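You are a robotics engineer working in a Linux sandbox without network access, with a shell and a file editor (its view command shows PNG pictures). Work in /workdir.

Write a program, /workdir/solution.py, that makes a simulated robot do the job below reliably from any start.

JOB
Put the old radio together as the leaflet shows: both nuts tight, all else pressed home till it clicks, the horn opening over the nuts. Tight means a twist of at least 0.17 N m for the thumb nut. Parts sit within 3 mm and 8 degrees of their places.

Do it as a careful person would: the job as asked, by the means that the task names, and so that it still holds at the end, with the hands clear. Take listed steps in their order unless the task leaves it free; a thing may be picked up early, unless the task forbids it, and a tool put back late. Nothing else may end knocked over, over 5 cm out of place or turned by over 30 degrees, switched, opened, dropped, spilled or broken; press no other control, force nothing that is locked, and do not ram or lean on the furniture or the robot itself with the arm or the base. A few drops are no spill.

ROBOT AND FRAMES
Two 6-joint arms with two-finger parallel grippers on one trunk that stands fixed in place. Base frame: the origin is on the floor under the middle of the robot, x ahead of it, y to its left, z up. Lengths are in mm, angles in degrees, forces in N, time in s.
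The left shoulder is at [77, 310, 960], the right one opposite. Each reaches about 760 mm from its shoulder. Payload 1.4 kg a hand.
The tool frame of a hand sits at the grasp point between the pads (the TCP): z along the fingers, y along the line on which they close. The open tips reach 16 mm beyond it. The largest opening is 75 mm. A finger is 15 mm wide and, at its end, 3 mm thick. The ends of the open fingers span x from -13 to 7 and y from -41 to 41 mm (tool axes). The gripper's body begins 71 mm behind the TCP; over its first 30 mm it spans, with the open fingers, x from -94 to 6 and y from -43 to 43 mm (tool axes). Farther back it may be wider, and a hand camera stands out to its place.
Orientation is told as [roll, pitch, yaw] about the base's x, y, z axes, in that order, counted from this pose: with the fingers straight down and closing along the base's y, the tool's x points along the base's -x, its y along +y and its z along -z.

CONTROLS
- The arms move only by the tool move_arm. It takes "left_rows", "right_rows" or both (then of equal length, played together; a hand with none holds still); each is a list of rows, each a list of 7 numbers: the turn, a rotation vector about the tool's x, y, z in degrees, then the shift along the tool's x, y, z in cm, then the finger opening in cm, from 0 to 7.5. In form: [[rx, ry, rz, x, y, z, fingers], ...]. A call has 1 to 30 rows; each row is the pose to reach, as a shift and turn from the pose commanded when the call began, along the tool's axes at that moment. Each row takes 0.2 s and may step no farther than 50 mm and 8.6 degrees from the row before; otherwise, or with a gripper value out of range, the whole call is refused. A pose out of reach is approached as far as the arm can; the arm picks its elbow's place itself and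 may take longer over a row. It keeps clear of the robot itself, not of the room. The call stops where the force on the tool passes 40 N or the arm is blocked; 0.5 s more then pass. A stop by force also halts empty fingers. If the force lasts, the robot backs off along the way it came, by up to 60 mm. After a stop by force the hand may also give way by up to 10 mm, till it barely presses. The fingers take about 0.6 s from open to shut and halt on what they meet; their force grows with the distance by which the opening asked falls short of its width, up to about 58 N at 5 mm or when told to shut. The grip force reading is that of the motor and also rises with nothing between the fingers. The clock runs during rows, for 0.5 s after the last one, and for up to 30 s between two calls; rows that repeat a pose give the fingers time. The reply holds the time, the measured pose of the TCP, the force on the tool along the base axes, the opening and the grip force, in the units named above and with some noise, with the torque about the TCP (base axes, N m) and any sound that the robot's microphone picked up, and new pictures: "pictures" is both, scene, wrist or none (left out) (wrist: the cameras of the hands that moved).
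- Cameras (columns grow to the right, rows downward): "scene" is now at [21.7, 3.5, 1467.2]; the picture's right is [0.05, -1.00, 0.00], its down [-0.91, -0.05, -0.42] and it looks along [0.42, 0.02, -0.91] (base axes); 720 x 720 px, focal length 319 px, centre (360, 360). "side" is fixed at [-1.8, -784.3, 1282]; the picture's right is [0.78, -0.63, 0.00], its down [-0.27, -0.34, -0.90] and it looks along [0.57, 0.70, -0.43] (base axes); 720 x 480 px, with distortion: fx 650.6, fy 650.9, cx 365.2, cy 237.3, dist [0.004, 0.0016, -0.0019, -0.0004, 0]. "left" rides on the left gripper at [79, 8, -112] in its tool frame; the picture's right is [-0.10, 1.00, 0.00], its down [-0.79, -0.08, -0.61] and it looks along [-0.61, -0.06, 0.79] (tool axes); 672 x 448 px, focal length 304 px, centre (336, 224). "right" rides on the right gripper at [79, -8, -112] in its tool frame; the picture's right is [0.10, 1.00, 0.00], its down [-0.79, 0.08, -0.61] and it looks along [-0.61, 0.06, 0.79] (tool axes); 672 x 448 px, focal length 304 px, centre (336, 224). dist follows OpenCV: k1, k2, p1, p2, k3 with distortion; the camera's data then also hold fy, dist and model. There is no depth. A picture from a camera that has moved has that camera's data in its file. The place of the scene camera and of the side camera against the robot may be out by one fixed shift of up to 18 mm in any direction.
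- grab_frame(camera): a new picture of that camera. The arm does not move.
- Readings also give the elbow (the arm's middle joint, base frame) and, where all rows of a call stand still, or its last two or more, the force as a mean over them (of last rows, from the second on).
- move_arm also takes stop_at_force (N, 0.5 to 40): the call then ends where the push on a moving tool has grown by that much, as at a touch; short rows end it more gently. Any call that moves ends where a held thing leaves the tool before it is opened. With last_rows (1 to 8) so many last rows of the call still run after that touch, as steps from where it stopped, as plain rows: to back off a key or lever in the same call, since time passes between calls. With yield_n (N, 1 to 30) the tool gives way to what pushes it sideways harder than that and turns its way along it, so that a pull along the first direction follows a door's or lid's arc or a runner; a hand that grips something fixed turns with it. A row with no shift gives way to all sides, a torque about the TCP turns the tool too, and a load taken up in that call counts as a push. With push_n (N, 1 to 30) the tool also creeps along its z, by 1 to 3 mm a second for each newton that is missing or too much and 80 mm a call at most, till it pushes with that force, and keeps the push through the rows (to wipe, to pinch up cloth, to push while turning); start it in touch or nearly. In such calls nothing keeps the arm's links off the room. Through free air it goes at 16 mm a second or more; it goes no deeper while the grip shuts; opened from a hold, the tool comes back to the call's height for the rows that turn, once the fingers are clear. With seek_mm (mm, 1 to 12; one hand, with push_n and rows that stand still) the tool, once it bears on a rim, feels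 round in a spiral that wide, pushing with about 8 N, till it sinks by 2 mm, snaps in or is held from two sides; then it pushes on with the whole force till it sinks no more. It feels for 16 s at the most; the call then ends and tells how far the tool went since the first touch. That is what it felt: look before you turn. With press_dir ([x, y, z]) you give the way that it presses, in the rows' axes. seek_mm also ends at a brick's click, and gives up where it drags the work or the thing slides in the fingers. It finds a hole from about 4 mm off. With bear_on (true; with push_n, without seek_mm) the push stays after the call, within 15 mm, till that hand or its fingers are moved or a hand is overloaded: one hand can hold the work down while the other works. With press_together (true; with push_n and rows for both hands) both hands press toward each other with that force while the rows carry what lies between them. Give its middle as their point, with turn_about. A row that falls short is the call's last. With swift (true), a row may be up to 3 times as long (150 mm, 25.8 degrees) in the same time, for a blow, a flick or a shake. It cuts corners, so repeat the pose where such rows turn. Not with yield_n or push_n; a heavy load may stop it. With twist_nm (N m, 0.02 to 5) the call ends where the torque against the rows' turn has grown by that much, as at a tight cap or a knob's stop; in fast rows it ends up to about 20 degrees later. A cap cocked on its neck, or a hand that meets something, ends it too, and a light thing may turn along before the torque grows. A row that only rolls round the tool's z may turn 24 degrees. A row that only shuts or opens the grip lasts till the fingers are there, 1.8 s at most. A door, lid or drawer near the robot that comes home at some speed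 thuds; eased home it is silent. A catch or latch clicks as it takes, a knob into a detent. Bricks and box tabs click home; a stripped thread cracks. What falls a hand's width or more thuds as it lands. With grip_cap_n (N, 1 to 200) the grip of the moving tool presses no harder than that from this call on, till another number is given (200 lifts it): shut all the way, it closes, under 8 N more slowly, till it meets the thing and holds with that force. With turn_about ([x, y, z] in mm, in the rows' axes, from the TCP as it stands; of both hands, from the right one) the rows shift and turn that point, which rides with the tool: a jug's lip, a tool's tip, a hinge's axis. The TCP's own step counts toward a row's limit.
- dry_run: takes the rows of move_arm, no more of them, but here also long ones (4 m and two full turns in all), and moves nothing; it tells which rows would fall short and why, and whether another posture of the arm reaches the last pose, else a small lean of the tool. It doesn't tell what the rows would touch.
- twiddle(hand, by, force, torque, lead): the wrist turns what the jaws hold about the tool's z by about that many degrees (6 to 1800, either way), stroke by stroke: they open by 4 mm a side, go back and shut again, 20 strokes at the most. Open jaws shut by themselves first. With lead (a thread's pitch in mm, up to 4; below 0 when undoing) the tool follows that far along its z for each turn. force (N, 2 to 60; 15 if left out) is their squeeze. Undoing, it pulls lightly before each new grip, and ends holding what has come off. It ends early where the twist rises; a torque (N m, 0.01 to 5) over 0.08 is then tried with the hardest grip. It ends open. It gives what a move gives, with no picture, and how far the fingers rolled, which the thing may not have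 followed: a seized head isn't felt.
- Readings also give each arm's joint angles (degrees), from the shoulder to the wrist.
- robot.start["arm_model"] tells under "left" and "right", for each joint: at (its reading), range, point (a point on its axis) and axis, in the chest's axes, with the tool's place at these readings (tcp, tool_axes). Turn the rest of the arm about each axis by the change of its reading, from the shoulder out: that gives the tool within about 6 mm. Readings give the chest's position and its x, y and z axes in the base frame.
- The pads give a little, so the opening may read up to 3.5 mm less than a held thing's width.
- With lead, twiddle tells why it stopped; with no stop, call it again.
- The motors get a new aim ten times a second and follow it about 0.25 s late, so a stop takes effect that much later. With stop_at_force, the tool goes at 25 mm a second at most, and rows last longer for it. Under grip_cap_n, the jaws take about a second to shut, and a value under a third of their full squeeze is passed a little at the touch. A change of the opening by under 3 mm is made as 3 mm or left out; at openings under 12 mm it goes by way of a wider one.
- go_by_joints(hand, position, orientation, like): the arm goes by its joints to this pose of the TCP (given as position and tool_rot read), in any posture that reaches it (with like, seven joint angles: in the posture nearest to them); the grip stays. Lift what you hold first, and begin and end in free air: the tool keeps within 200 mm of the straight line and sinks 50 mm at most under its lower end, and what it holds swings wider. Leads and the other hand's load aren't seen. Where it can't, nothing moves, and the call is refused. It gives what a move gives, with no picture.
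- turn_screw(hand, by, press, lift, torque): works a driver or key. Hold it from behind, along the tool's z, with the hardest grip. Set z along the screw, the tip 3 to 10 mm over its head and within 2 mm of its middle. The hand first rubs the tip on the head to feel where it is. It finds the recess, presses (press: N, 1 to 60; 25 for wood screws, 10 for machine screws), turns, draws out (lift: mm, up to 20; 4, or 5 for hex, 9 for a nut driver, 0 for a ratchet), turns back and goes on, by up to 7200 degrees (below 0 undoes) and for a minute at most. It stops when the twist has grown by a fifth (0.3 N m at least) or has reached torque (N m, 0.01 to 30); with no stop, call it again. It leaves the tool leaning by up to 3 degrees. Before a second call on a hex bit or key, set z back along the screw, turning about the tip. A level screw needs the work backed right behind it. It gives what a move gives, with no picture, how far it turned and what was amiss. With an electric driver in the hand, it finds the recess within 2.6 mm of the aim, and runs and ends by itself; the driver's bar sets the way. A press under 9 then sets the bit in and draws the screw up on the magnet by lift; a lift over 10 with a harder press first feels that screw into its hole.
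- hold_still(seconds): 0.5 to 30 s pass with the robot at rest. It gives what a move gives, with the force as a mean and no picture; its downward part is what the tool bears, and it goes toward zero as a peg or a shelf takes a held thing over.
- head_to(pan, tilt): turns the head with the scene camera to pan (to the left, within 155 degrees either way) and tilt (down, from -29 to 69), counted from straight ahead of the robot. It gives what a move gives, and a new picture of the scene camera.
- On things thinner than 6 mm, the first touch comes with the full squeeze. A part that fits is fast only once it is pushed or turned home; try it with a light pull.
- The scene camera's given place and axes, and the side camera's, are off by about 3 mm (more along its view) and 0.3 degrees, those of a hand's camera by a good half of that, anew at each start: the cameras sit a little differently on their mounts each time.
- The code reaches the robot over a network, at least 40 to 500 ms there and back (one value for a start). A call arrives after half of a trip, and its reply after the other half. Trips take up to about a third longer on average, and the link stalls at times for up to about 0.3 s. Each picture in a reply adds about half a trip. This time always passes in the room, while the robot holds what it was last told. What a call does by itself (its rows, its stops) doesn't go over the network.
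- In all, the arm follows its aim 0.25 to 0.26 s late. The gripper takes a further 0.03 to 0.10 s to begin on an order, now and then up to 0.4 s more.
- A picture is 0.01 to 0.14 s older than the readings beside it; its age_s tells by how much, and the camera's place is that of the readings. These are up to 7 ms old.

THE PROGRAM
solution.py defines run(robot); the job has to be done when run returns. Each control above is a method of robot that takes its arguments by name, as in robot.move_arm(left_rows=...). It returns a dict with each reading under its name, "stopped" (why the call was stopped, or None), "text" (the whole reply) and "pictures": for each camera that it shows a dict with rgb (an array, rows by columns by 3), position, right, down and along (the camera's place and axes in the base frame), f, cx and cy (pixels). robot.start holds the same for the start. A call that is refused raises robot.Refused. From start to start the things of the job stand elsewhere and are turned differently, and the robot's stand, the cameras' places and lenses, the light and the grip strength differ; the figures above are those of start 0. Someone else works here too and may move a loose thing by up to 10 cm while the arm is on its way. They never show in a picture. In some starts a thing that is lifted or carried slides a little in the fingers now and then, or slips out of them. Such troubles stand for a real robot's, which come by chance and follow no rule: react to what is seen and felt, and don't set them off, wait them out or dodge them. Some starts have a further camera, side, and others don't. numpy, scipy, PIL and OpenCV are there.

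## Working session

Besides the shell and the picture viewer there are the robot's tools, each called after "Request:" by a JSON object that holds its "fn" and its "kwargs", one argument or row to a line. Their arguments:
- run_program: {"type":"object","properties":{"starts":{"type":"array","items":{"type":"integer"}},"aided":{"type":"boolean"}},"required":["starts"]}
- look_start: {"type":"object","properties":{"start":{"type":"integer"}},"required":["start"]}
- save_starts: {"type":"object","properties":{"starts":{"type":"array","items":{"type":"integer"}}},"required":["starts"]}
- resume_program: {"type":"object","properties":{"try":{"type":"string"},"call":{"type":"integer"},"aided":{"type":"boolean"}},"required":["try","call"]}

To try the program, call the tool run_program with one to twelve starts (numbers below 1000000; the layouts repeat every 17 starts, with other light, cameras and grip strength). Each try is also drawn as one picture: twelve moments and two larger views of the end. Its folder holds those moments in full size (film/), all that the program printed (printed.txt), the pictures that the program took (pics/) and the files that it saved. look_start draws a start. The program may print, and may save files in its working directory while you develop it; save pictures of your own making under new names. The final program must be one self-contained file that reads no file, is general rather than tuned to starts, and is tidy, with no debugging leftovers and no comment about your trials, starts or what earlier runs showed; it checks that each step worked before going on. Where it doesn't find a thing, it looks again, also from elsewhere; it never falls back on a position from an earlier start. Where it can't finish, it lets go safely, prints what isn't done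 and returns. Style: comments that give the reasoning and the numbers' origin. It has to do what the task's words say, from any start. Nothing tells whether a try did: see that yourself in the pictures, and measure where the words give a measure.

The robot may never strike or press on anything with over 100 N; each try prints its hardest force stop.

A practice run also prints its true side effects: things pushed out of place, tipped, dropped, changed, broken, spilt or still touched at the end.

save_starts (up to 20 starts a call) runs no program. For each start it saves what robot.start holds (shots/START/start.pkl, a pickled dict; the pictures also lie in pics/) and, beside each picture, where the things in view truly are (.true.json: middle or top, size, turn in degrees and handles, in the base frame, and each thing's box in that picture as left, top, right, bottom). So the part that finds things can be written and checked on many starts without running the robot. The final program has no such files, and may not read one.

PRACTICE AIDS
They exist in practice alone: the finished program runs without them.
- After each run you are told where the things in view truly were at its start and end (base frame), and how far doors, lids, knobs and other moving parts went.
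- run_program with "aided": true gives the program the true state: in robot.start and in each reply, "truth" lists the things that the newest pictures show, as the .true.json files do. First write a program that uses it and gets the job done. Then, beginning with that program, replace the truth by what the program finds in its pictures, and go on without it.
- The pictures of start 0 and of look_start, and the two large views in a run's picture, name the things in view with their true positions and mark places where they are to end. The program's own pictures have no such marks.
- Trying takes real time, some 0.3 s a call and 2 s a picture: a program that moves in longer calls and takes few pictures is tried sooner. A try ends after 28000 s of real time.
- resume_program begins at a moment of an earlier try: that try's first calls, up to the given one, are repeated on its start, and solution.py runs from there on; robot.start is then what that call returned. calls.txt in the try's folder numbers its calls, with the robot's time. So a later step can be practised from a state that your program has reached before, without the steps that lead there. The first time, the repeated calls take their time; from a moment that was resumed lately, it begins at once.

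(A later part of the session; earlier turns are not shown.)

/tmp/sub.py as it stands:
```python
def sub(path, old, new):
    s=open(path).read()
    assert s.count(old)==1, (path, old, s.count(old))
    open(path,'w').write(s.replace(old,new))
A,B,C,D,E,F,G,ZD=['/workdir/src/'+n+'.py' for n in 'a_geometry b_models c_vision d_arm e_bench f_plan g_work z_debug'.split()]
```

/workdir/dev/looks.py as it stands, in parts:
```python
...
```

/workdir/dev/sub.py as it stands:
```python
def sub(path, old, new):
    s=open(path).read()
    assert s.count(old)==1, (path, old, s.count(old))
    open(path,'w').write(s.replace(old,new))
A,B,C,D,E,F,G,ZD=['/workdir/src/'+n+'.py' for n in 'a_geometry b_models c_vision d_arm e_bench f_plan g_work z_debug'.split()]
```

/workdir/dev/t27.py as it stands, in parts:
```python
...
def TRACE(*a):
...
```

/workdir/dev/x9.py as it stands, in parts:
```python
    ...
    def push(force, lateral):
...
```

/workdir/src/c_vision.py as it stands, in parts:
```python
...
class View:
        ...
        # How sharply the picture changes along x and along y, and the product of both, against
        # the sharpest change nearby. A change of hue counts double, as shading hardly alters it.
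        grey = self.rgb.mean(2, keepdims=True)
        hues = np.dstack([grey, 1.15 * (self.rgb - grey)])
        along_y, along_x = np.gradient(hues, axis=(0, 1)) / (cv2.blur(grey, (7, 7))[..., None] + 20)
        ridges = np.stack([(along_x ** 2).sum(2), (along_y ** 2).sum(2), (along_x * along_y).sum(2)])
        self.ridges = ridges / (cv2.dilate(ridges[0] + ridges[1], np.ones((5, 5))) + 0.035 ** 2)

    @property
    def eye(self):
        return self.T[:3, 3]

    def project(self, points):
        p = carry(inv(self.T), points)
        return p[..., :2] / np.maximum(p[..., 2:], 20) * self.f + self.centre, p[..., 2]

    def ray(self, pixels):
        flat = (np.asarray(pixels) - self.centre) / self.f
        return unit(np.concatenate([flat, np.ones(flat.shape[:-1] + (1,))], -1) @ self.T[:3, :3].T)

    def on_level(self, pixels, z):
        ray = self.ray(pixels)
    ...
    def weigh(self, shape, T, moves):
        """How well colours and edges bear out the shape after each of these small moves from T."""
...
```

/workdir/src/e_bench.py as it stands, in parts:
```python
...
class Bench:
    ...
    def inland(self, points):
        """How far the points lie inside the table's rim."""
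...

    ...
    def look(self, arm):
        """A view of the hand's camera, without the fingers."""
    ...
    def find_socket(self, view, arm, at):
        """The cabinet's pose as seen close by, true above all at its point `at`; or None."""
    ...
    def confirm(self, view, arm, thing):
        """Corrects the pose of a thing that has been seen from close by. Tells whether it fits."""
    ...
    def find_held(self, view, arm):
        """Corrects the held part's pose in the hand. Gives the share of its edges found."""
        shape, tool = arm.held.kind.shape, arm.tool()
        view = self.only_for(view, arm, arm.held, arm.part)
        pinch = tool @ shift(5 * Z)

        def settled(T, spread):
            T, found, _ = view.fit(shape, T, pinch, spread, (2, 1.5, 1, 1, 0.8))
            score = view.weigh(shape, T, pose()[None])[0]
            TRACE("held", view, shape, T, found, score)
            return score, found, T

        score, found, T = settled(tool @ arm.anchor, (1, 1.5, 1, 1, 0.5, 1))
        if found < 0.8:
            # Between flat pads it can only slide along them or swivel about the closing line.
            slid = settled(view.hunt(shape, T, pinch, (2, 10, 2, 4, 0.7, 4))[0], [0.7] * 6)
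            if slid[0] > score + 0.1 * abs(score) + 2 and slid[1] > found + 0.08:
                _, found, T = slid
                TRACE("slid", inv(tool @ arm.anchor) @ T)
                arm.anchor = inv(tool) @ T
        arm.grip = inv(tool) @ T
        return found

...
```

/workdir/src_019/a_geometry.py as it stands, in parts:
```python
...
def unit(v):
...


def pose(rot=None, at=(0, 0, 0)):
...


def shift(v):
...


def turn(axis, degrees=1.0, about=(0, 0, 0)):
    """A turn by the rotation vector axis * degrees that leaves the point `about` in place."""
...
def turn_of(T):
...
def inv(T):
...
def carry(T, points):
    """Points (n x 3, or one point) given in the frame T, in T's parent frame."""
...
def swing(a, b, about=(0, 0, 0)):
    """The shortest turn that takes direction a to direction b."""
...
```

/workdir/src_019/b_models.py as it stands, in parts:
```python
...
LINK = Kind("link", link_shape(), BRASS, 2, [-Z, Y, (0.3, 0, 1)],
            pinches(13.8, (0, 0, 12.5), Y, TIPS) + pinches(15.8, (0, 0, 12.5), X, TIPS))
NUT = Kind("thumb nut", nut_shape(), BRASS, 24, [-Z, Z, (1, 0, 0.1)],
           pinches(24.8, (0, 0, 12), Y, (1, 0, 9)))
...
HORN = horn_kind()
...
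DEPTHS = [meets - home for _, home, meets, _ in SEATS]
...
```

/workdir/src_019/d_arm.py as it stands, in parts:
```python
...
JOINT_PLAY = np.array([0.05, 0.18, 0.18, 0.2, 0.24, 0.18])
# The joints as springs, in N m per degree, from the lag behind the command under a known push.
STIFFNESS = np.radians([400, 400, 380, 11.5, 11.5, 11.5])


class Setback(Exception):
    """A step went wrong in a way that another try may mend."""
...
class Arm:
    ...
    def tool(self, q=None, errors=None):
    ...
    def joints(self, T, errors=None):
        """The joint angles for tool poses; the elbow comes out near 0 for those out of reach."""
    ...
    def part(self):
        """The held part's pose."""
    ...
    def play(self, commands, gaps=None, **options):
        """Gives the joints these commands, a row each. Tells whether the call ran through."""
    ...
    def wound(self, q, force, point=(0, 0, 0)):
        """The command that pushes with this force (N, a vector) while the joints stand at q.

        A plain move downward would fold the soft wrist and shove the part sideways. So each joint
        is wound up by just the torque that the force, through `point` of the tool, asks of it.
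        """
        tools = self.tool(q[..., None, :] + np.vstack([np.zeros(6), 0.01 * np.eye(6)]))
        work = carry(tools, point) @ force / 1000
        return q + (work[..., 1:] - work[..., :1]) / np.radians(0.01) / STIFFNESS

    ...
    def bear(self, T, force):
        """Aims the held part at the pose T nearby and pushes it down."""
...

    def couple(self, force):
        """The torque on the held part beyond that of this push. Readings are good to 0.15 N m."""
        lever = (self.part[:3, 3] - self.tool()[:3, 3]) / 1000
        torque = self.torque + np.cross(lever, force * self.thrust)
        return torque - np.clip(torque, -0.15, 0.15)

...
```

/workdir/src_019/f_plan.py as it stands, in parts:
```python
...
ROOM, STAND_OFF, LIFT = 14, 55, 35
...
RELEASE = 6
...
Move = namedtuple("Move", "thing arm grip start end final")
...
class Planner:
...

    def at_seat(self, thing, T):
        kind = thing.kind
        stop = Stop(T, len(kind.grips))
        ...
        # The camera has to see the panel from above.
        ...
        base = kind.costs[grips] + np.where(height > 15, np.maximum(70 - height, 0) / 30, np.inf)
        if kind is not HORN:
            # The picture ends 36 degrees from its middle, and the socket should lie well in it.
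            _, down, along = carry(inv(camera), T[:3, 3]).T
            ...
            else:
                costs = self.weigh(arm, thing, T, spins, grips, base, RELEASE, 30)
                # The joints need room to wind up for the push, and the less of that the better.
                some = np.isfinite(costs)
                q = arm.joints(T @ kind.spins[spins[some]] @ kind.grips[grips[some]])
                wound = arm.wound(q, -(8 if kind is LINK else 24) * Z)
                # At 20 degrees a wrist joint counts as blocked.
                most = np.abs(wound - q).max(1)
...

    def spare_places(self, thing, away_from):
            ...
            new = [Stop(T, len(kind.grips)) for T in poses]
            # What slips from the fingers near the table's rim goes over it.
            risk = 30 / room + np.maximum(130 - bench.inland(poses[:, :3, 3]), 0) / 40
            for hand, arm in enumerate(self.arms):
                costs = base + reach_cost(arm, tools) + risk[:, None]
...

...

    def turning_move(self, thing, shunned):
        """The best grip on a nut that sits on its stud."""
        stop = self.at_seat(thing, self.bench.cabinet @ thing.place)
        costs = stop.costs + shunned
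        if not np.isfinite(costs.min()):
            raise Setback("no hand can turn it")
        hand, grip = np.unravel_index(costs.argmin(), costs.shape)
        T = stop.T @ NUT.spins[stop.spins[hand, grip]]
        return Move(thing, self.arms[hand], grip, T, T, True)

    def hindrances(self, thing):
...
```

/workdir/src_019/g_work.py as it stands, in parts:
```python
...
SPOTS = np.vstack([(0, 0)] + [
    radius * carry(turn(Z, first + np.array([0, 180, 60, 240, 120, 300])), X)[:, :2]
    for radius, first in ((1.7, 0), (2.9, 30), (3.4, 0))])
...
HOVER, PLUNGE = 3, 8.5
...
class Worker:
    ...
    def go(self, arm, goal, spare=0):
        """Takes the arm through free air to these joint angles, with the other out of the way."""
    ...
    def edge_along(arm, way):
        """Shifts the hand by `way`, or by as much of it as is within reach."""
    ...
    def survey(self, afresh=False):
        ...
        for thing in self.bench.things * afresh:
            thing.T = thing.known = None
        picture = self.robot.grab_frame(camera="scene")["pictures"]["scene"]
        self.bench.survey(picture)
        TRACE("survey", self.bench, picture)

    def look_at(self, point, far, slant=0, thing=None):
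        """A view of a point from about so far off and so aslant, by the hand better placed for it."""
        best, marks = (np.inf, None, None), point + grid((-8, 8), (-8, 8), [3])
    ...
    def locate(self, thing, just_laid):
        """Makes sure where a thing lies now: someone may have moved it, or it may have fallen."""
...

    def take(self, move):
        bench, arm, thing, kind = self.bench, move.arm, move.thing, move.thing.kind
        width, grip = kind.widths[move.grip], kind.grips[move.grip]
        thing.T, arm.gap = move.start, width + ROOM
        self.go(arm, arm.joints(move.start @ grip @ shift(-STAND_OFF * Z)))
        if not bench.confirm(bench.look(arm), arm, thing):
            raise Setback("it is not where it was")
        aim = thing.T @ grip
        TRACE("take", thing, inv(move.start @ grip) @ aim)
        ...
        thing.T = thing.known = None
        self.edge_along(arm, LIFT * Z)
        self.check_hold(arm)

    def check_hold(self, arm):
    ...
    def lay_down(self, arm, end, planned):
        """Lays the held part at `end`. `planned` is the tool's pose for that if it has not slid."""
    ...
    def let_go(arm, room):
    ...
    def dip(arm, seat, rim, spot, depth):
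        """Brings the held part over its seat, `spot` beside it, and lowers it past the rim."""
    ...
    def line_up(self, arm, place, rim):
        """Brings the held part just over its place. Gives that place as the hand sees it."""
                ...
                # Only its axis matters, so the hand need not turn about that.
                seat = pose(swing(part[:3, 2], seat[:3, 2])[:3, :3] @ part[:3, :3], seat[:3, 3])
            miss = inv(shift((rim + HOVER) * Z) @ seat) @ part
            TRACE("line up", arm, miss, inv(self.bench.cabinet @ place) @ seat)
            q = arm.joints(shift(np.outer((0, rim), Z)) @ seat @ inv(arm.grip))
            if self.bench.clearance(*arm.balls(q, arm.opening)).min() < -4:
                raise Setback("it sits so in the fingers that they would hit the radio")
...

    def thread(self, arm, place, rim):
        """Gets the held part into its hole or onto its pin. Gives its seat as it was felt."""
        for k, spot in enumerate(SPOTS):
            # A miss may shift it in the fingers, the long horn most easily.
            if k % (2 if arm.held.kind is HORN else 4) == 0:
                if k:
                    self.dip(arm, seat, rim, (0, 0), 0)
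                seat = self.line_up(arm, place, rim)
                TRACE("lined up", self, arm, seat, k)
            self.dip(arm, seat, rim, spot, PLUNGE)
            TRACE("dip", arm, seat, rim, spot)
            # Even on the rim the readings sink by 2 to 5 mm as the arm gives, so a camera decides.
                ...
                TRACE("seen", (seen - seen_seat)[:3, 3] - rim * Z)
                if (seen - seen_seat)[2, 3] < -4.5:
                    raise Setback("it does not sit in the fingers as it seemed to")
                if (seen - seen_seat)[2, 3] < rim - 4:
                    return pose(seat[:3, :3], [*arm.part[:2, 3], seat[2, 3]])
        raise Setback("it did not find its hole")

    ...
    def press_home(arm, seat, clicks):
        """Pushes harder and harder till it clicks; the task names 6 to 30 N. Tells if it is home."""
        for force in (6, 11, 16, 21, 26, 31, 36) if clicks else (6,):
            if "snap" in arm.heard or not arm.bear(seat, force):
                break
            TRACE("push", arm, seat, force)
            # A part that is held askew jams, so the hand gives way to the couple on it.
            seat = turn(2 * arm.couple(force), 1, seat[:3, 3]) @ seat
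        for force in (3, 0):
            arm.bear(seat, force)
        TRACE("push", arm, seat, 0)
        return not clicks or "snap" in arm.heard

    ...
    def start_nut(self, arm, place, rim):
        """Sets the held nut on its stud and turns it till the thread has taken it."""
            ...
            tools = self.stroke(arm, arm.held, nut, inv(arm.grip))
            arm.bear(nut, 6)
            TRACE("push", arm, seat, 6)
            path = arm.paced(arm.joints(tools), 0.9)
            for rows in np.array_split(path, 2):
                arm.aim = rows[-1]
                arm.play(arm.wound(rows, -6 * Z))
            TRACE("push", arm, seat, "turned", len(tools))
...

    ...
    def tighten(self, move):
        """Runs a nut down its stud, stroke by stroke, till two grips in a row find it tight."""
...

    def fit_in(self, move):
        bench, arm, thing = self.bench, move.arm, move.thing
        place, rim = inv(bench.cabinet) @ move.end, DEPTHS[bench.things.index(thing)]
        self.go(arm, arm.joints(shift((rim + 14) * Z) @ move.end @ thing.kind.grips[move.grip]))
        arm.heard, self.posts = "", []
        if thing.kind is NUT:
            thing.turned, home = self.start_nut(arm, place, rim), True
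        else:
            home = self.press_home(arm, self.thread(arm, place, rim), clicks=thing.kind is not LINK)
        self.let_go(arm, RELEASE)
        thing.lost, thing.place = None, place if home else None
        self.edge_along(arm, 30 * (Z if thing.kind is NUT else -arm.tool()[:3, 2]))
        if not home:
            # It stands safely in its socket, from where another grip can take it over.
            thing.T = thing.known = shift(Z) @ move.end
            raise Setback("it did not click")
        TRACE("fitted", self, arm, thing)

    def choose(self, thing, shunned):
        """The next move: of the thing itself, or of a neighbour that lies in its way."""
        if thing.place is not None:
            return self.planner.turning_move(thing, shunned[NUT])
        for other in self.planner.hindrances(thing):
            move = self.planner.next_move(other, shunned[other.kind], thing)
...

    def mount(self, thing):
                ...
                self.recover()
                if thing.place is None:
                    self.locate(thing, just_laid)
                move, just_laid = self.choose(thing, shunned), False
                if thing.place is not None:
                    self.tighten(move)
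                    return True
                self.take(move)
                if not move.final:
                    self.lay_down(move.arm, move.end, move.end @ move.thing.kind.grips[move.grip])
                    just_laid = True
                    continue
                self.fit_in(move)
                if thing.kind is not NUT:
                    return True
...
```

View /workdir/v/a.png

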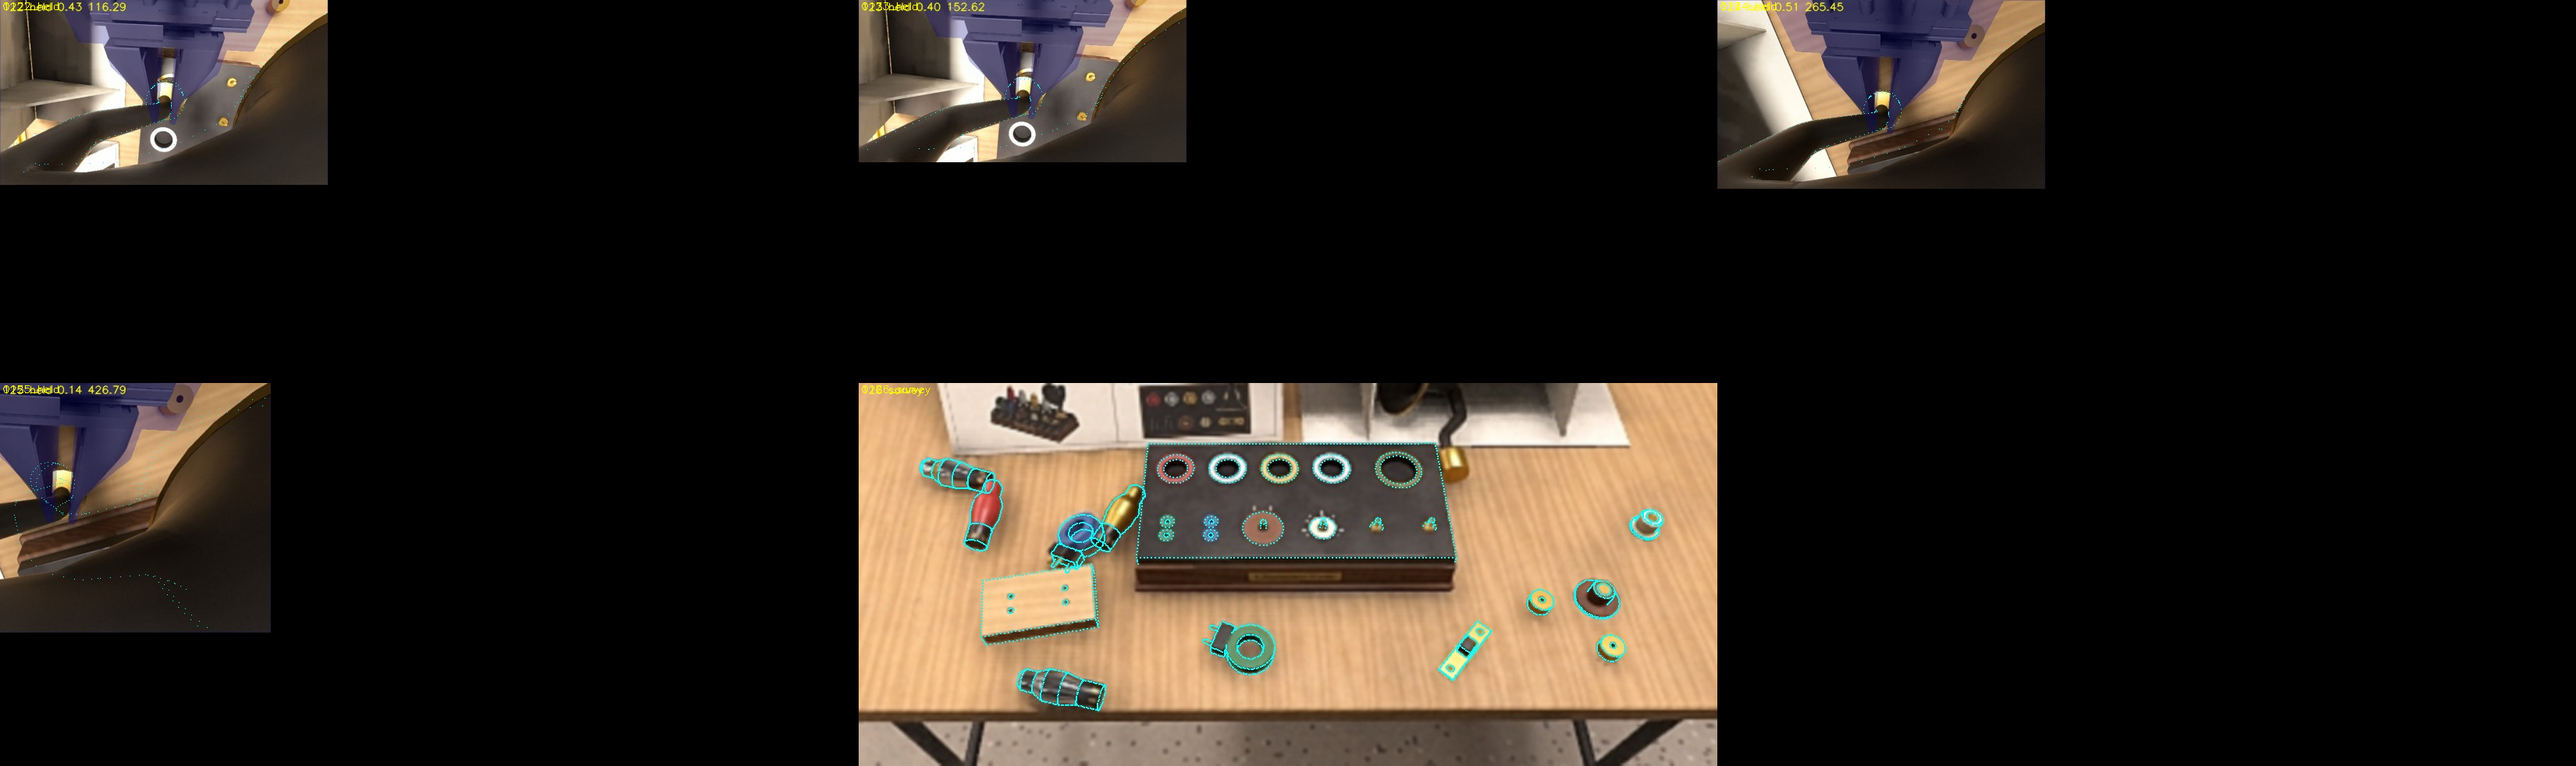

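```bash
cd /workdir; cat > /tmp/e2.py <<'EOF'
exec(open('/workdir/dev/sub.py').read())
sub(D, '''# The joints as springs, in N m per degree, from the lag behind the command under a known push.
STIFFNESS = np.radians([400, 400, 380, 11.5, 11.5, 11.5])
''', '''# The joints as springs, in N m per degree: the turn of the command that a measured push takes.
STIFFNESS = np.radians([290, 290, 280, 10.5, 10.5, 10.5])
''')
sub(D, '''        work = carry(tools, point) @ force / 1000
''', '''        work = (carry(tools, point) * force[..., None, :]).sum(-1) / 1000
''')
sub(D, '''    def couple(self, force):''', '''    @property
    def strained(self):
        """The tool's pose under a push: the gears give by 7 % of the lag, which no reading shows."""
        return self.tool(self.q - 0.07 * (self.command - self.q))

    def couple(self, force):''')
sub(F, '''    def at_seat(self, thing, T):
''', '''    def at_seat(self, thing, T, room=RELEASE, back=30):
''')
sub(F, '''                costs = self.weigh(arm, thing, T, spins, grips, base, RELEASE, 30)
''', '''                costs = self.weigh(arm, thing, T, spins, grips, base, room, back)
''')
sub(F, '''                q = arm.joints(T @ kind.spins[spins[some]] @ kind.grips[grips[some]])
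                wound = arm.wound(q, -(8 if kind is LINK else 24) * Z)
''', '''                tools = T @ kind.spins[spins[some]] @ kind.grips[grips[some]]
                q, thrust = arm.joints(tools), unit(T[:3, 3] - tools[:, :3, 3]) if kind is HORN else -Z
                wound = arm.wound(q, (6 if kind is LINK else 21) * thrust)
''')
sub(F, '''        if kind is not HORN:
            # The picture ends''', '''        if kind is HORN:
            # The higher it is held, the more easily the push tips it in its socket.
            base += kind.grips[grips, 2, 3] / 150
        else:
            # The picture ends''')
sub(F, '''            # What slips from the fingers near the table's rim goes over it.
            risk = 30 / room + np.maximum(130 - bench.inland(poses[:, :3, 3]), 0) / 40
''', '''            # What slips from the fingers near the table's rim goes over it; what stands tall tips.
            risk = (30 / room + np.maximum(130 - bench.inland(poses[:, :3, 3]), 0) / 40
                    + max(carry(rest, kind.shape.middle)[2] - 60, 0) / 8)
''')
sub(F, '''    def turning_move(self, thing, shunned):
        """The best grip on a nut that sits on its stud."""
        stop = self.at_seat(thing, self.bench.cabinet @ thing.place)
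        costs = stop.costs + shunned
        if not np.isfinite(costs.min()):
            raise Setback("no hand can turn it")
        hand, grip = np.unravel_index(costs.argmin(), costs.shape)
        T = stop.T @ NUT.spins[stop.spins[hand, grip]]
        return Move(thing, self.arms[hand], grip, T, T, True)
''', '''    def seated_move(self, thing, shunned):
        """The best grip on a part that is in its place but has yet to be turned or pressed home."""
        stop = self.at_seat(thing, self.bench.cabinet @ thing.place, ROOM, STAND_OFF)
        costs = stop.costs + 2 * shunned
        if not np.isfinite(costs.min()):
            raise Setback("no hand gets at it in its place")
        hand, grip = np.unravel_index(costs.argmin(), costs.shape)
        T = stop.T @ thing.kind.spins[stop.spins[hand, grip]]
        TRACE("plan", thing, hand, grip, costs.min(), 0, 0, True)
        return Move(thing, self.arms[hand], grip, T, T, True)
''')
sub(G, '''    def take(self, move):
        bench, arm, thing, kind = self.bench, move.arm, move.thing, move.thing.kind
        width, grip = kind.widths[move.grip], kind.grips[move.grip]
        thing.T, arm.gap = move.start, width + ROOM
        self.go(arm, arm.joints(move.start @ grip @ shift(-STAND_OFF * Z)))
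        if not bench.confirm(bench.look(arm), arm, thing):
            raise Setback("it is not where it was")
''', '''    def grasp(self, move):
        bench, arm, thing, kind = self.bench, move.arm, move.thing, move.thing.kind
        width, grip, place = kind.widths[move.grip], kind.grips[move.grip], thing.place
        thing.T, thing.known, thing.place, arm.gap = move.start, move.start, None, width + ROOM
        self.go(arm, arm.joints(move.start @ grip @ shift(-STAND_OFF * Z)))
        view = bench.look(arm)
        cabinet = None if place is None else bench.find_socket(view, arm, place[:3, 3])
        if cabinet is not None:
            thing.T = cabinet @ inv(bench.cabinet) @ move.start
        elif not bench.confirm(view, arm, thing):
            raise Setback("it is not where it was")
''')
sub(G, '''        thing.T = thing.known = None
        self.edge_along(arm, LIFT * Z)
        self.check_hold(arm)

    def check_hold''', '''        thing.T = thing.known = None

    def lift(self, arm):
        self.edge_along(arm, LIFT * Z)
        self.check_hold(arm)

    def check_hold''')
sub(G, '''                self.edge_along(arm, LIFT * Z)
                self.check_hold(arm)
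                self.lay_down(''', '''                self.lift(arm)
                self.lay_down(''')
sub(G, '''                seat = pose(swing(part[:3, 2], seat[:3, 2])[:3, :3] @ part[:3, :3], seat[:3, 3])
''', '''                seat = pose(swing(part[:3, 2], seat[:3, 2])[:3, :3] @ part[:3, :3], seat[:3, 3])
            elif arm.held.kind is HORN:
                # Its plug is round, and 2 of the 8 degrees allowed spare the arm 10 mm of reach.
                seat = seat @ turn(Z, np.clip(turn_of(inv(seat) @ part)[2], -2, 2))
''')
sub(G, '''        for k, spot in enumerate(SPOTS):
            # A miss may shift it in the fingers, the long horn most easily.
            if k % (2 if arm.held.kind is HORN else 4) == 0:
                if k:
                    self.dip(arm, seat, rim, (0, 0), 0)
                seat = self.line_up(arm, place, rim)
                TRACE("lined up", self, arm, seat, k)
            self.dip(arm, seat, rim, spot, PLUNGE)
''', '''        for spot in SPOTS:
            # A miss may shift it in the fingers, so it is lined up anew each time.
            seat = self.line_up(arm, place, rim)
            TRACE("lined up", self, arm, seat, np.any(spot))
            self.dip(arm, seat, rim, spot, PLUNGE)
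''')
sub(G, '''                if (seen - seen_seat)[2, 3] < -4.5:
                    raise Setback("it does not sit in the fingers as it seemed to")
                if (seen - seen_seat)[2, 3] < rim - 4:
                    return pose(seat[:3, :3], [*arm.part[:2, 3], seat[2, 3]])
''', '''                *aside, height = (seen - seen_seat)[:3, 3]
                if -4.5 < height < rim - 4 and np.linalg.norm(aside) < 4.5:
                    arm.grip = inv(arm.tool()) @ seen
                    return pose(seat[:3, :3], [*seen[:2, 3], seat[2, 3]])
            self.dip(arm, seat, rim, (0, 0), 0)
''')
sub(G, '''        for force in (6, 11, 16, 21, 26, 31, 36) if clicks else (6,):
            if "snap" in arm.heard or not arm.bear(seat, force):
                break
            TRACE("push", arm, seat, force)
            # A part that is held askew jams, so the hand gives way to the couple on it.
            seat = turn(2 * arm.couple(force), 1, seat[:3, 3]) @ seat
        for force in (3, 0):
            arm.bear(seat, force)
''', '''        aim, upright = seat, seat @ inv(arm.grip)
        for force in range(5, 36, 2) if clicks else (5,):
            if "snap" in arm.heard or not arm.bear(aim, force):
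                break
            TRACE("push", arm, seat, force)
            # It clicks only if it stands within 2 or 3 degrees of upright. So the hand gives way
            # to the couple on it, and makes up for drifting sideways as the wrist winds up.
            seat = turn(arm.couple(force), 1, seat[:3, 3]) @ seat
            drift = (arm.strained - upright)[:3, 3] * (1, 1, 0)
            aim = pose(seat[:3, :3], aim[:3, 3] - 0.7 * drift)
        for force in (3, 0):
            arm.bear(seat, force)
''')
sub(G, '''            arm.bear(nut, 6)
            TRACE("push", arm, seat, 6)
''', '''            arm.bear(nut, 4.5)
            TRACE("push", arm, seat, 4.5)
''')
sub(G, '''arm.play(arm.wound(rows, -6 * Z))''', '''arm.play(arm.wound(rows, -4.5 * Z))''')
sub(G, '''    def fit_in(self, move):
        bench, arm, thing = self.bench, move.arm, move.thing
        place, rim = inv(bench.cabinet) @ move.end, DEPTHS[bench.things.index(thing)]
        self.go(arm, arm.joints(shift((rim + 14) * Z) @ move.end @ thing.kind.grips[move.grip]))
        arm.heard, self.posts = "", []
        if thing.kind is NUT:
            thing.turned, home = self.start_nut(arm, place, rim), True
        else:
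            home = self.press_home(arm, self.thread(arm, place, rim), clicks=thing.kind is not LINK)
        self.let_go(arm, RELEASE)
        thing.lost, thing.place = None, place if home else None
        self.edge_along(arm, 30 * (Z if thing.kind is NUT else -arm.tool()[:3, 2]))
        if not home:
            # It stands safely in its socket, from where another grip can take it over.
            thing.T = thing.known = shift(Z) @ move.end
            raise Setback("it did not click")
        TRACE("fitted", self, arm, thing)
''', '''    def fit_in(self, move, seated):
        """Sets the held part in its place, unless it is `seated` there already, and lets go."""
        bench, arm, thing = self.bench, move.arm, move.thing
        place, rim = inv(bench.cabinet) @ move.end, DEPTHS[bench.things.index(thing)]
        arm.heard, self.posts = "", []
        if not seated:
            self.lift(arm)
            self.go(arm, arm.joints(shift((rim + 14) * Z) @ move.end @ thing.kind.grips[move.grip]))
        if thing.kind is NUT:
            thing.turned, home = self.start_nut(arm, place, rim), True
        else:
            seat = arm.taken[0] if seated else self.thread(arm, place, rim)
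            home = self.press_home(arm, seat, clicks=thing.kind is not LINK)
        self.let_go(arm, RELEASE)
        thing.lost, thing.place = None, place
        self.edge_along(arm, 30 * (Z if thing.kind is NUT else -arm.tool()[:3, 2]))
        if not home:
            # Another grip may press it home. If that has failed too, it is taken out once more.
            if seated:
                thing.T, thing.known, thing.place = move.end, move.end, None
            raise Setback("it did not click")
        TRACE("fitted", self, arm, thing)
''')
sub(G, '''            return self.planner.turning_move(thing, shunned[NUT])
''', '''            return self.planner.seated_move(thing, shunned[thing.kind])
''')
sub(G, '''                if thing.place is None:
                    self.locate(thing, just_laid)
                move, just_laid = self.choose(thing, shunned), False
                if thing.place is not None:
                    self.tighten(move)
                    return True
                self.take(move)
                if not move.final:
                    self.lay_down(move.arm, move.end, move.end @ move.thing.kind.grips[move.grip])
                    just_laid = True
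                    continue
                self.fit_in(move)
''', '''                seated = thing.place is not None
                if not seated:
                    self.locate(thing, just_laid)
                move, just_laid = self.choose(thing, shunned), False
                if seated and thing.kind is NUT:
                    self.tighten(move)
                    return True
                self.grasp(move)
                if not move.final:
                    self.lift(move.arm)
                    self.lay_down(move.arm, move.end, move.end @ move.thing.kind.grips[move.grip])
                    just_laid = True
                    continue
                self.fit_in(move, seated)
''')
# coil roll
sub(E, '''                TRACE("slid", inv(tool @ arm.anchor) @ T)
                arm.anchor = inv(tool) @ T
''', '''                TRACE("slid", inv(tool @ arm.anchor) @ T)
                arm.anchor = inv(tool) @ T
''')
EOF
python /tmp/e2.py; grep -n "turning_move\|\.take(\|fit_in(" dev/*.py | head; cat dev/t32.py; grep -h " seen " runs/019_*/log.txt | awk '{$1="";print}' | tr -d '[]' | awk '{d=sqrt($2*$2+$3*$3); printf "%.1f/%.1f ", d, $4}'
```

```text
dev/x1.py:24:                if not w.take(arm, thing, grip, start):
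dev/x3.py:73:                if not w.take(arm, thing, grip, begin):
dev/x7.py:9:    move = w.planner.turning_move(thing, 0)
import os;os.environ['OMP_NUM_THREADS']='1';os.environ['OPENBLAS_NUM_THREADS']='1'
exec(open('/workdir/dev/looks.py').read());from par import pmap
J=[]
for d in sorted(glob.glob('/workdir/runs/01[6-9]_*')+glob.glob('/workdir/runs/02*')):
    last=None
    for f in sorted(glob.glob(d+'/looks/*.pkl')):
        S=pickle.load(open(f,'rb'));a=S['arms'][0]
        if a['held'] in (9,10) and S['reply'][S['hand']+'_finger_gap']>45:
            key=(a['held'],a['taken'][1].tobytes())
            if key!=last: J.append(f);n=0
            elif n==0: J.append(f);n=1
            last=key
def one(f):
    b,arm,view,_=load_look(f);shape=arm.held.kind.shape
    v=b.only_for(view,arm,arm.held,arm.part);T0=arm.tool()@arm.anchor;pinch=arm.tool()@shift(5*Z)
    closing=arm.anchor[1,:3];slant=np.degrees(np.arctan2(closing[2],closing[1]));slant=(slant+90)%180-90
    R=[]
    for roll in range(-14,15,2):
        T=T0@turn(X,roll,(0,0,51));T,found,_=v.fit(shape,T,pinch,(1,1.5,1,1,.5,1),(2,1.5,1,1,.8))
        R.append((found,v.weigh(shape,T,pose()[None])[0],turn_of(inv(T0)@T)[0]))
    R=np.array(R);k=R[:,0].argmax();j=R[:,1].argmax()
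    print(f[14:],'gap %.1f slant %5.1f'%(arm.opening,slant),'at0 %.2f %.0f'%tuple(R[7,:2]),'| by found %.2f %.0f roll %.1f'%tuple(R[k]),'| by score %.2f %.0f roll %.1f'%tuple(R[j]),flush=True)
pmap(one,J)
0.7/-10.8 0.7/-10.0 0.8/-11.2 2.1/-3.7 2.2/-4.8 0.8/-5.1 1.2/-4.7 0.4/-1.3 3.8/-5.8 2.2/-10.2 4.0/-0.8 3.3/-10.7 0.7/-8.1 0.9/-9.5 1.2/-1.5 2.6/-1.7 1.2/-1.5 2.5/-1.9 2.1/-1.4 3.2/-1.7 0.6/-12.0 0.5/-10.8 1.8/-4.7 1.8/-4.3 2.5/-5.4 2.4/-5.1 1.6/-10.2 2.7/-10.6 2.9/-0.9 19.2/2.5 0.5/-8.8 1.1/-8.3 0.8/-10.2 0.5/-11.3 0.7/-10.9 1.9/-4.8 0.3/-4.5 0.2/-5.6 2.0/-4.5 0.3/-11.9 1.9/-3.8 1.9/-4.0 0.9/-9.5 0.3/-8.0 0.1/-11.5 0.8/-10.5 0.4/-4.6 1.9/-4.6 2.4/-3.8 2.4/-3.7 2.1/-3.6 0.8/-3.3 0.8/-3.1 0.5/-3.6 0.3/-3.3 1.3/-4.5 3.9/-2.6 7.4/-3.9 8.2/-4.4 2.3/-4.1 1.8/-10.1 5.0/-0.6 2.2/-10.1 0.9/-8.6 0.8/-8.8 
```

```bash
cd /workdir; for r in runs/019_* runs/018_* runs/016_*; do awk '/STEP/{k=$4" "$5} / seen /{s=$0; sub(/.*seen/,"",s); printf "%s %s ", k, s; getline; if ($0 ~ /push/) print "-> IN"; else print "-> miss"}' $r/log.txt; done | tr -d '[]' | awk '{n=NF; d=sqrt($(n-4)^2+$(n-3)^2); k=($2 ~ /^[a-z]/)?$2:$1; printf "%s %.1f/%.1f%s\n", k, d, $(n-2), ($n=="IN")?"":"x"}' | sort -s -k1,1 | awk '{if($1!=p){printf "\n%s: ",$1;p=$1} printf "%s ",$2}'; echo; awk '/STEP 7/{p=1} /STEP 9/{p=0} p' runs/019_start37/log.txt | grep " dip \| light \| seen \|push\|SETBACK\|slid" | sed 's/   */ /g' | cut -c1-170 | head -50
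```

```text
coil: 2.2/-10.2 4.0/-0.8x 3.3/-10.7 1.6/-10.2 2.7/-10.6 0.3/-11.9 1.9/-3.8x 1.9/-4.0 1.8/-10.1 5.0/-0.6x 2.2/-10.1 1.3/-13.1 4.0/-0.7x 5.7/-0.7x 2.3/-0.6x 4.7/-0.6x 2.8/-0.8x 3.7/-0.7x 4.9/-0.7x 5.9/-0.8x 3.7/-10.8 3.5/-18.1 1.3/-10.3 2.0/-10.6 0.8/-12.3 3.4/-10.6 0.4/-11.5 3.6/-10.4 1.0/-13.3 0.8/-12.9 1.8/-10.8 1.6/-11.1 1.0/-10.3 1.1/-2.0x 3.8/-1.3x 2.5/-1.3x 4.1/-1.5x 0.5/-11.0 0.4/-1.8x 4.1/-0.7x 0.5/-9.0 
horn: 0.7/-8.1 2.9/-0.9x 19.2/2.5x 0.5/-8.8 1.1/-8.3 0.9/-9.5 0.9/-8.6 0.8/-8.8 0.9/-9.2 0.6/-10.0 0.5/-8.7 1.0/-8.9 1.6/-8.8 
knob: 0.7/-10.0 0.8/-11.2 1.2/-1.5x 2.6/-1.7x 1.2/-1.5x 2.5/-1.9x 2.1/-1.4x 3.2/-1.7x 0.6/-12.0 0.5/-10.8 0.5/-11.3 0.7/-10.9 0.1/-11.5 0.8/-10.5 0.6/-9.9 0.3/-11.2 0.7/-10.3 0.9/-9.9 1.0/-1.8x 0.6/-12.1 0.5/-11.0 0.2/-10.3 1.4/-1.9x 0.3/-11.9 
link: 0.7/-10.8 0.9/-9.5 0.8/-10.2 0.3/-8.0 0.7/-10.9 2.8/-1.4x 2.6/-1.3x 1.2/-8.2 0.6/-10.6 
valve: 2.1/-3.7x 2.2/-4.8 0.8/-5.1 1.2/-4.7 0.4/-1.3x 3.8/-5.8 1.8/-4.7 1.8/-4.3 2.5/-5.4 2.4/-5.1 1.9/-4.8 0.3/-4.5 0.2/-5.6 2.0/-4.5 0.4/-4.6 1.9/-4.6 2.4/-3.8x 2.4/-3.7x 2.1/-3.6x 0.8/-3.3x 0.8/-3.1x 0.5/-3.6x 0.3/-3.3x 1.3/-4.5 3.9/-2.6x 7.4/-3.9x 8.2/-4.4 2.3/-4.1 1.4/-4.7 1.9/-4.9 2.5/-5.0 2.2/-4.8 0.3/-4.3 2.4/-5.0 1.9/-3.5x 1.9/-3.4x 1.8/-3.6x 0.8/-3.1x 0.8/-3.3x 0.5/-3.4x 0.8/-3.5x 0.6/-3.9x 3.5/-4.7 2.9/-4.6 0.3/-3.6x 0.3/-3.7x 0.4/-3.7x 0.3/-4.0x 0.5/-4.2 2.4/-5.2 2.6/-4.2 3.5/-4.6 3.2/-4.4 1.3/-4.3 0.6/-5.2 1.3/-1.7x 3.8/-2.4x 2.6/-1.8x 5.1/-2.6x 4.1/-1.5x 5.4/-5.6 
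1783.5 dip [0. 0.] -> [-2.8 0.7 -4. ] turn [1.4 0.6 0.8] F [-8.9, -2.5, 4.6] T [-0.12, 0.04, -0.02] lag [ 0.1 -0.1 1. -1.4 -1.5 0.4] 
1786.2 light [0. 0.] -> [-3.3 0.3 -6.1] turn [ 0.6 -0.2 0.5] F [-3.9, -2.8, 5.4] T [0.01, 0.06, 0.01] lag [ 0.2 0.4 0.2 0.8 -2.9 0.7] 
1787.7 seen [-1.3 -2. -3.8]
1794.5 dip [1.7 0. ] -> [-2.1 2.8 -2.3] turn [1.9 0.3 0.8] F [-7.8, -3.7, 4.2] T [-0.1, 0.02, -0.02] lag [ 0.2 0.3 0.2 -0.5 -1.9 0.3] 
1801.3 dip [-1.7 0. ] -> [-2.6 -0.1 -3.8] turn [1.4 0.1 0.8] F [-3.0, -1.7, 4.4] T [-0.1, 0.11, 0.0] lag [ 0. 0.3 0.2 -0.4 -1.3 0.3] 
1804.2 light [-1.7 0. ] -> [-3.3 0.3 -5.9] turn [ 0.8 -0.3 0.7] F [-7.3, -3.0, 4.7] T [0.08, 0.0, 0.03] lag [ 0.2 0.2 0.4 0.8 -3.1 0.8] 
1805.7 seen [-1.2 -2.1 -3.7]
1813.2 dip [0.9 1.5] -> [-3.1 1.5 -3.6] turn [1. 0.2 0.4] F [-7.8, -3.7, 5.2] T [-0.16, 0.05, -0.06] lag [ 0.1 0.5 0.1 -0.5 -0.9 0.1] 
1815.9 light [0.9 1.5] -> [-3.4 1.1 -5.4] turn [0.9 0.3 0.4] F [3.1, -2.0, 5.8] T [-0.09, 0.11, 0.02] lag [ 0.3 -0. 0.9 0.2 -3.2 0.4] 
1817.4 seen [-1.2 -1.7 -3.6]
1831.7 dip [-0.9 -1.5] -> [-1. 0.5 -3.4] turn [1.6 0.6 0.5] F [-6.3, -2.3, 5.3] T [-0.11, 0.12, -0.06] lag [ 0.1 0.1 0.5 -0.8 -1.6 -0.1] 
1834.2 light [-0.9 -1.5] -> [-1.5 1.5 -5.1] turn [1.3 0.3 0.4] F [0.1, -2.0, 4.4] T [0.0, -0.02, 0.01] lag [ 0.2 -0.1 0.7 0.6 -3.6 0.3] 
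1835.7 seen [-0. -0.8 -3.3]
1841.7 dip [-0.8 1.5] -> [-1.5 1.1 -2.9] turn [ 0.9 -0.5 0.3] F [-5.0, -1.7, 3.7] T [-0.11, 0.03, -0.06] lag [-0.1 0.7 -0.2 0.4 -0.6 -0.2] 
1844.2 light [-0.8 1.5] -> [-1.9 1.5 -4.8] turn [ 0.7 -0.3 0.2] F [2.2, -1.2, 4.3] T [0.02, 0.0, 0.01] lag [ 0.1 0.7 -0.6 1.6 -2.8 0.2] 
1845.6 seen [ 0. -0.8 -3.1]
1851.5 dip [ 0.9 -1.5] -> [-1.3 1.9 -3.4] turn [1.4 0.7 0.3] F [-2.3, -1.6, 5.3] T [-0.12, 0.1, -0.01] lag [ 0. 0.5 -0.2 -0.3 -1.3 -0.4] 
1853.7 light [ 0.9 -1.5] -> [-1.6 1.9 -5.3] turn [1.1 0.3 0.2] F [5.1, -1.7, 4.9] T [-0.05, 0.06, -0.03] lag [ 0.3 0.1 0.4 0.8 -3.4 0.2] 
1855.1 seen [ 0.1 -0.5 -3.6]
1861.3 dip [2.5 1.4] -> [-2. 3.2 -3.2] turn [1.8 0.5 0.4] F [4.4, -2.1, 4.2] T [-0.16, 0.14, 0.0] lag [ 0.3 0.1 0.5 -0.4 -1.7 -0.1] 
1863.9 light [2.5 1.4] -> [-1.7 2.1 -5.3] turn [0.9 0.2 0.1] F [-2.7, -2.4, 5.3] T [-0.08, 0.04, -0.01] lag [ 0.3 0.1 0.5 0.7 -3.2 0.3] 
1865.3 seen [ 0.1 -0.3 -3.3]
1877.1 dip [-2.5 -1.5] -> [-1.6 0.2 -4.1] turn [ 1.5 -0. 0.4] F [-4.8, -1.4, 3.3] T [-0.09, 0.02, -0.02] lag [-0.1 0.9 -1.3 1.2 -1.2 -0.5] 
1879.3 light [-2.5 -1.5] -> [-2.3 1.3 -6. ] turn [ 1.2 -0.1 0.3] F [-0.6, -2.6, 5.5] T [0.02, -0.03, 0.02] lag [ 0.1 0.5 -0.4 1.8 -3.3 0.1] 
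1880.7 seen [-0.2 -1.3 -4.5]
1883.6 push (6,) -> [-0.7 -0.5 2.1] turn [ 0.4 -0.1 -0. ] F [-1.5, -3.6, 7.8] T [0.05, 0.01, 0.07] lag [ 0.1 1. -0.7 2.8 -4.7 -0. ] 
1886.1 push (11,) -> [-1.9 -1.7 -0.2] turn [-0.3 0.1 -0.2] F [-0.4, -1.1, 11.9] T [0.16, 0.0, 0.08] lag [ 0. 1.6 -0.8 4.4 -7.7 -0.1] 
1888.5 push (16,) -> [-2. -3. -3.] turn [-0.9 0.4 -0.4] F [1.9, 0.5, 16.2] T [0.04, -0.09, -0.01] lag [ 0. 1.8 -0.4 5.8 -10.7 -0.1] 
1891.0 push (21,) -> [-1.7 -5.9 -8.5] turn [-2.4 0.4 -0.8] F [-0.3, 1.3, 17.9] T [0.26, 0.02, 0.1] lag [ -0. 2.1 -0.2 7.3 -12.8 -0. ] snap
1897.4 push (0,) -> [ 1.1 -1.8 0. ] turn [-0.6 -0.1 -0.2] F [4.8, 1.4, 0.7] T [-0.15, 0.02, -0.05] lag [ 0. 0.1 0.3 -0.5 0.7 0.1] snap
1994.2 dip [0. 0.] -> [ 1.6 -0.6 -3.6] turn [-0.2 -0.2 0.6] F [-1.5, 0.7, 7.9] T [-0.07, 0.34, -0.03] lag [ 0.1 0.4 0.8 -0.7 0.1 0.6] 
1997.1 light [0. 0.] -> [ 3. -0.4 -4.4] turn [-0.2 -0.5 0.6] F [-0.7, 1.7, 9.3] T [-0.09, 0.29, -0.01] lag [-0. 0.7 -0. 1.9 0.4 0.7] 
1999.7 seen [ 3.9 -0.3 -2.6]
2008.9 dip [1.7 0. ] -> [ 4.5 0.2 -4.2] turn [ 0.1 -0.9 0.2] F [3.3, 2.7, 7.5] T [-0.05, 0.29, 0.0] lag [-0. 0.7 -0.1 0.6 0.4 0.3] 
2012.3 light [1.7 0. ] -> [ 6.6 -0.3 -5.8] turn [-0.3 -0.6 0.4] F [1.8, 1.3, 8.9] T [-0.13, 0.31, 0.02] lag [-0. 0.6 0. 2. 0.7 0.6] 
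2014.8 seen [ 7.4 -0.3 -3.9]
2025.0 dip [-1.7 0. ] -> [ 3.2 0.5 -3.9] turn [ 0.4 -1.1 0. ] F [-1.9, 0.2, 5.9] T [0.0, 0.17, 0.02] lag [0.1 0.4 0.2 0.7 0.3 0.1] 
2028.2 light [-1.7 0. ] -> [ 7. 0.5 -5.6] turn [ 0.1 -0.9 0.1] F [2.5, 1.5, 7.1] T [-0.09, 0.24, -0.02] lag [ 0.1 0.6 -0.1 2.5 0.5 0.4] 
2030.7 seen [ 8.2 0.2 -4.4]
2035.3 push (6,) -> [1.7 0.2 2.9] turn [-0.1 -0.4 0.2] F [1.0, 0.7, 9.5] T [0.01, 0.23, 0.04] lag [-0. 0.7 0.5 3.3 1. 0.3] 
2038.7 push (11,) -> [-0.2 0.5 0.7] turn [-0. 0.1 0.4] F [-0.6, 0.1, 13.3] T [0.08, 0.17, 0.03] lag [-0. 0.9 0.7 5.6 1.3 0.3] 
2042.4 push (16,) -> [-2.3 0.7 -1.6] turn [-0.2 0.7 0.6] F [-2.2, -1.3, 14.5] T [0.08, -0.11, 0.08] lag [-0. 0.9 1.4 7.5 1.8 0.3] 
2045.7 push (21,) -> [-4.6 -0.9 -4.7] turn [-0.3 1.1 0.5] F [1.2, 0.7, 18.0] T [-0.01, 0.06, 0.04] lag [ 0. 1.3 1.1 10.3 2.4 0.2] 
2049.1 push (26,) -> [-6. -0.9 -6.4] turn [-0.1 1.8 0.7] F [4.9, 2.2, 21.9] T [0.04, 0.11, 0.03] lag [ 0.1 1.5 1.7 12.4 2.6 0.3] 
2052.1 push (31,) -> [ -8.3 -0.4 -10.1] turn [-0.2 2.2 0.9] F [1.5, 0.3, 22.8] T [0.19, -0.11, 0.02] lag [ 0.1 1.7 1.5 15.2 3.1 0.3] 
2054.9 push (36,) -> [-10.2 -0.3 -13.1] turn [0. 2.7 1. ] F [8.5, 3.0, 24.8] T [0.07, 0.04, 0.08] lag [ 0.1 1.9 1.7 17.8 3.4 0.2] 
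2063.8 push (0,) -> [2.3 1.4 2.9] turn [ 0.2 -0.5 0.3] F [-3.9, -1.9, 2.8] T [0.04, -0.05, -0.01] lag [-0. 0.2 0.1 0.4 -0.1 0.3] 
2068.1 SETBACK it did not click
2123.4 slid [-3.7 -3. -1.2] [-4.2 2.3 1. ]
2138.3 dip [0. 0.] -> [ 1.1 -0.1 -4.6] turn [ 0. -0.6 -0.2] F [-0.3, 0.8, 2.3] T [-0.03, 0.01, 0.03] lag [-0.1 0.6 0. 0.2 0.6 -0.1] 
```

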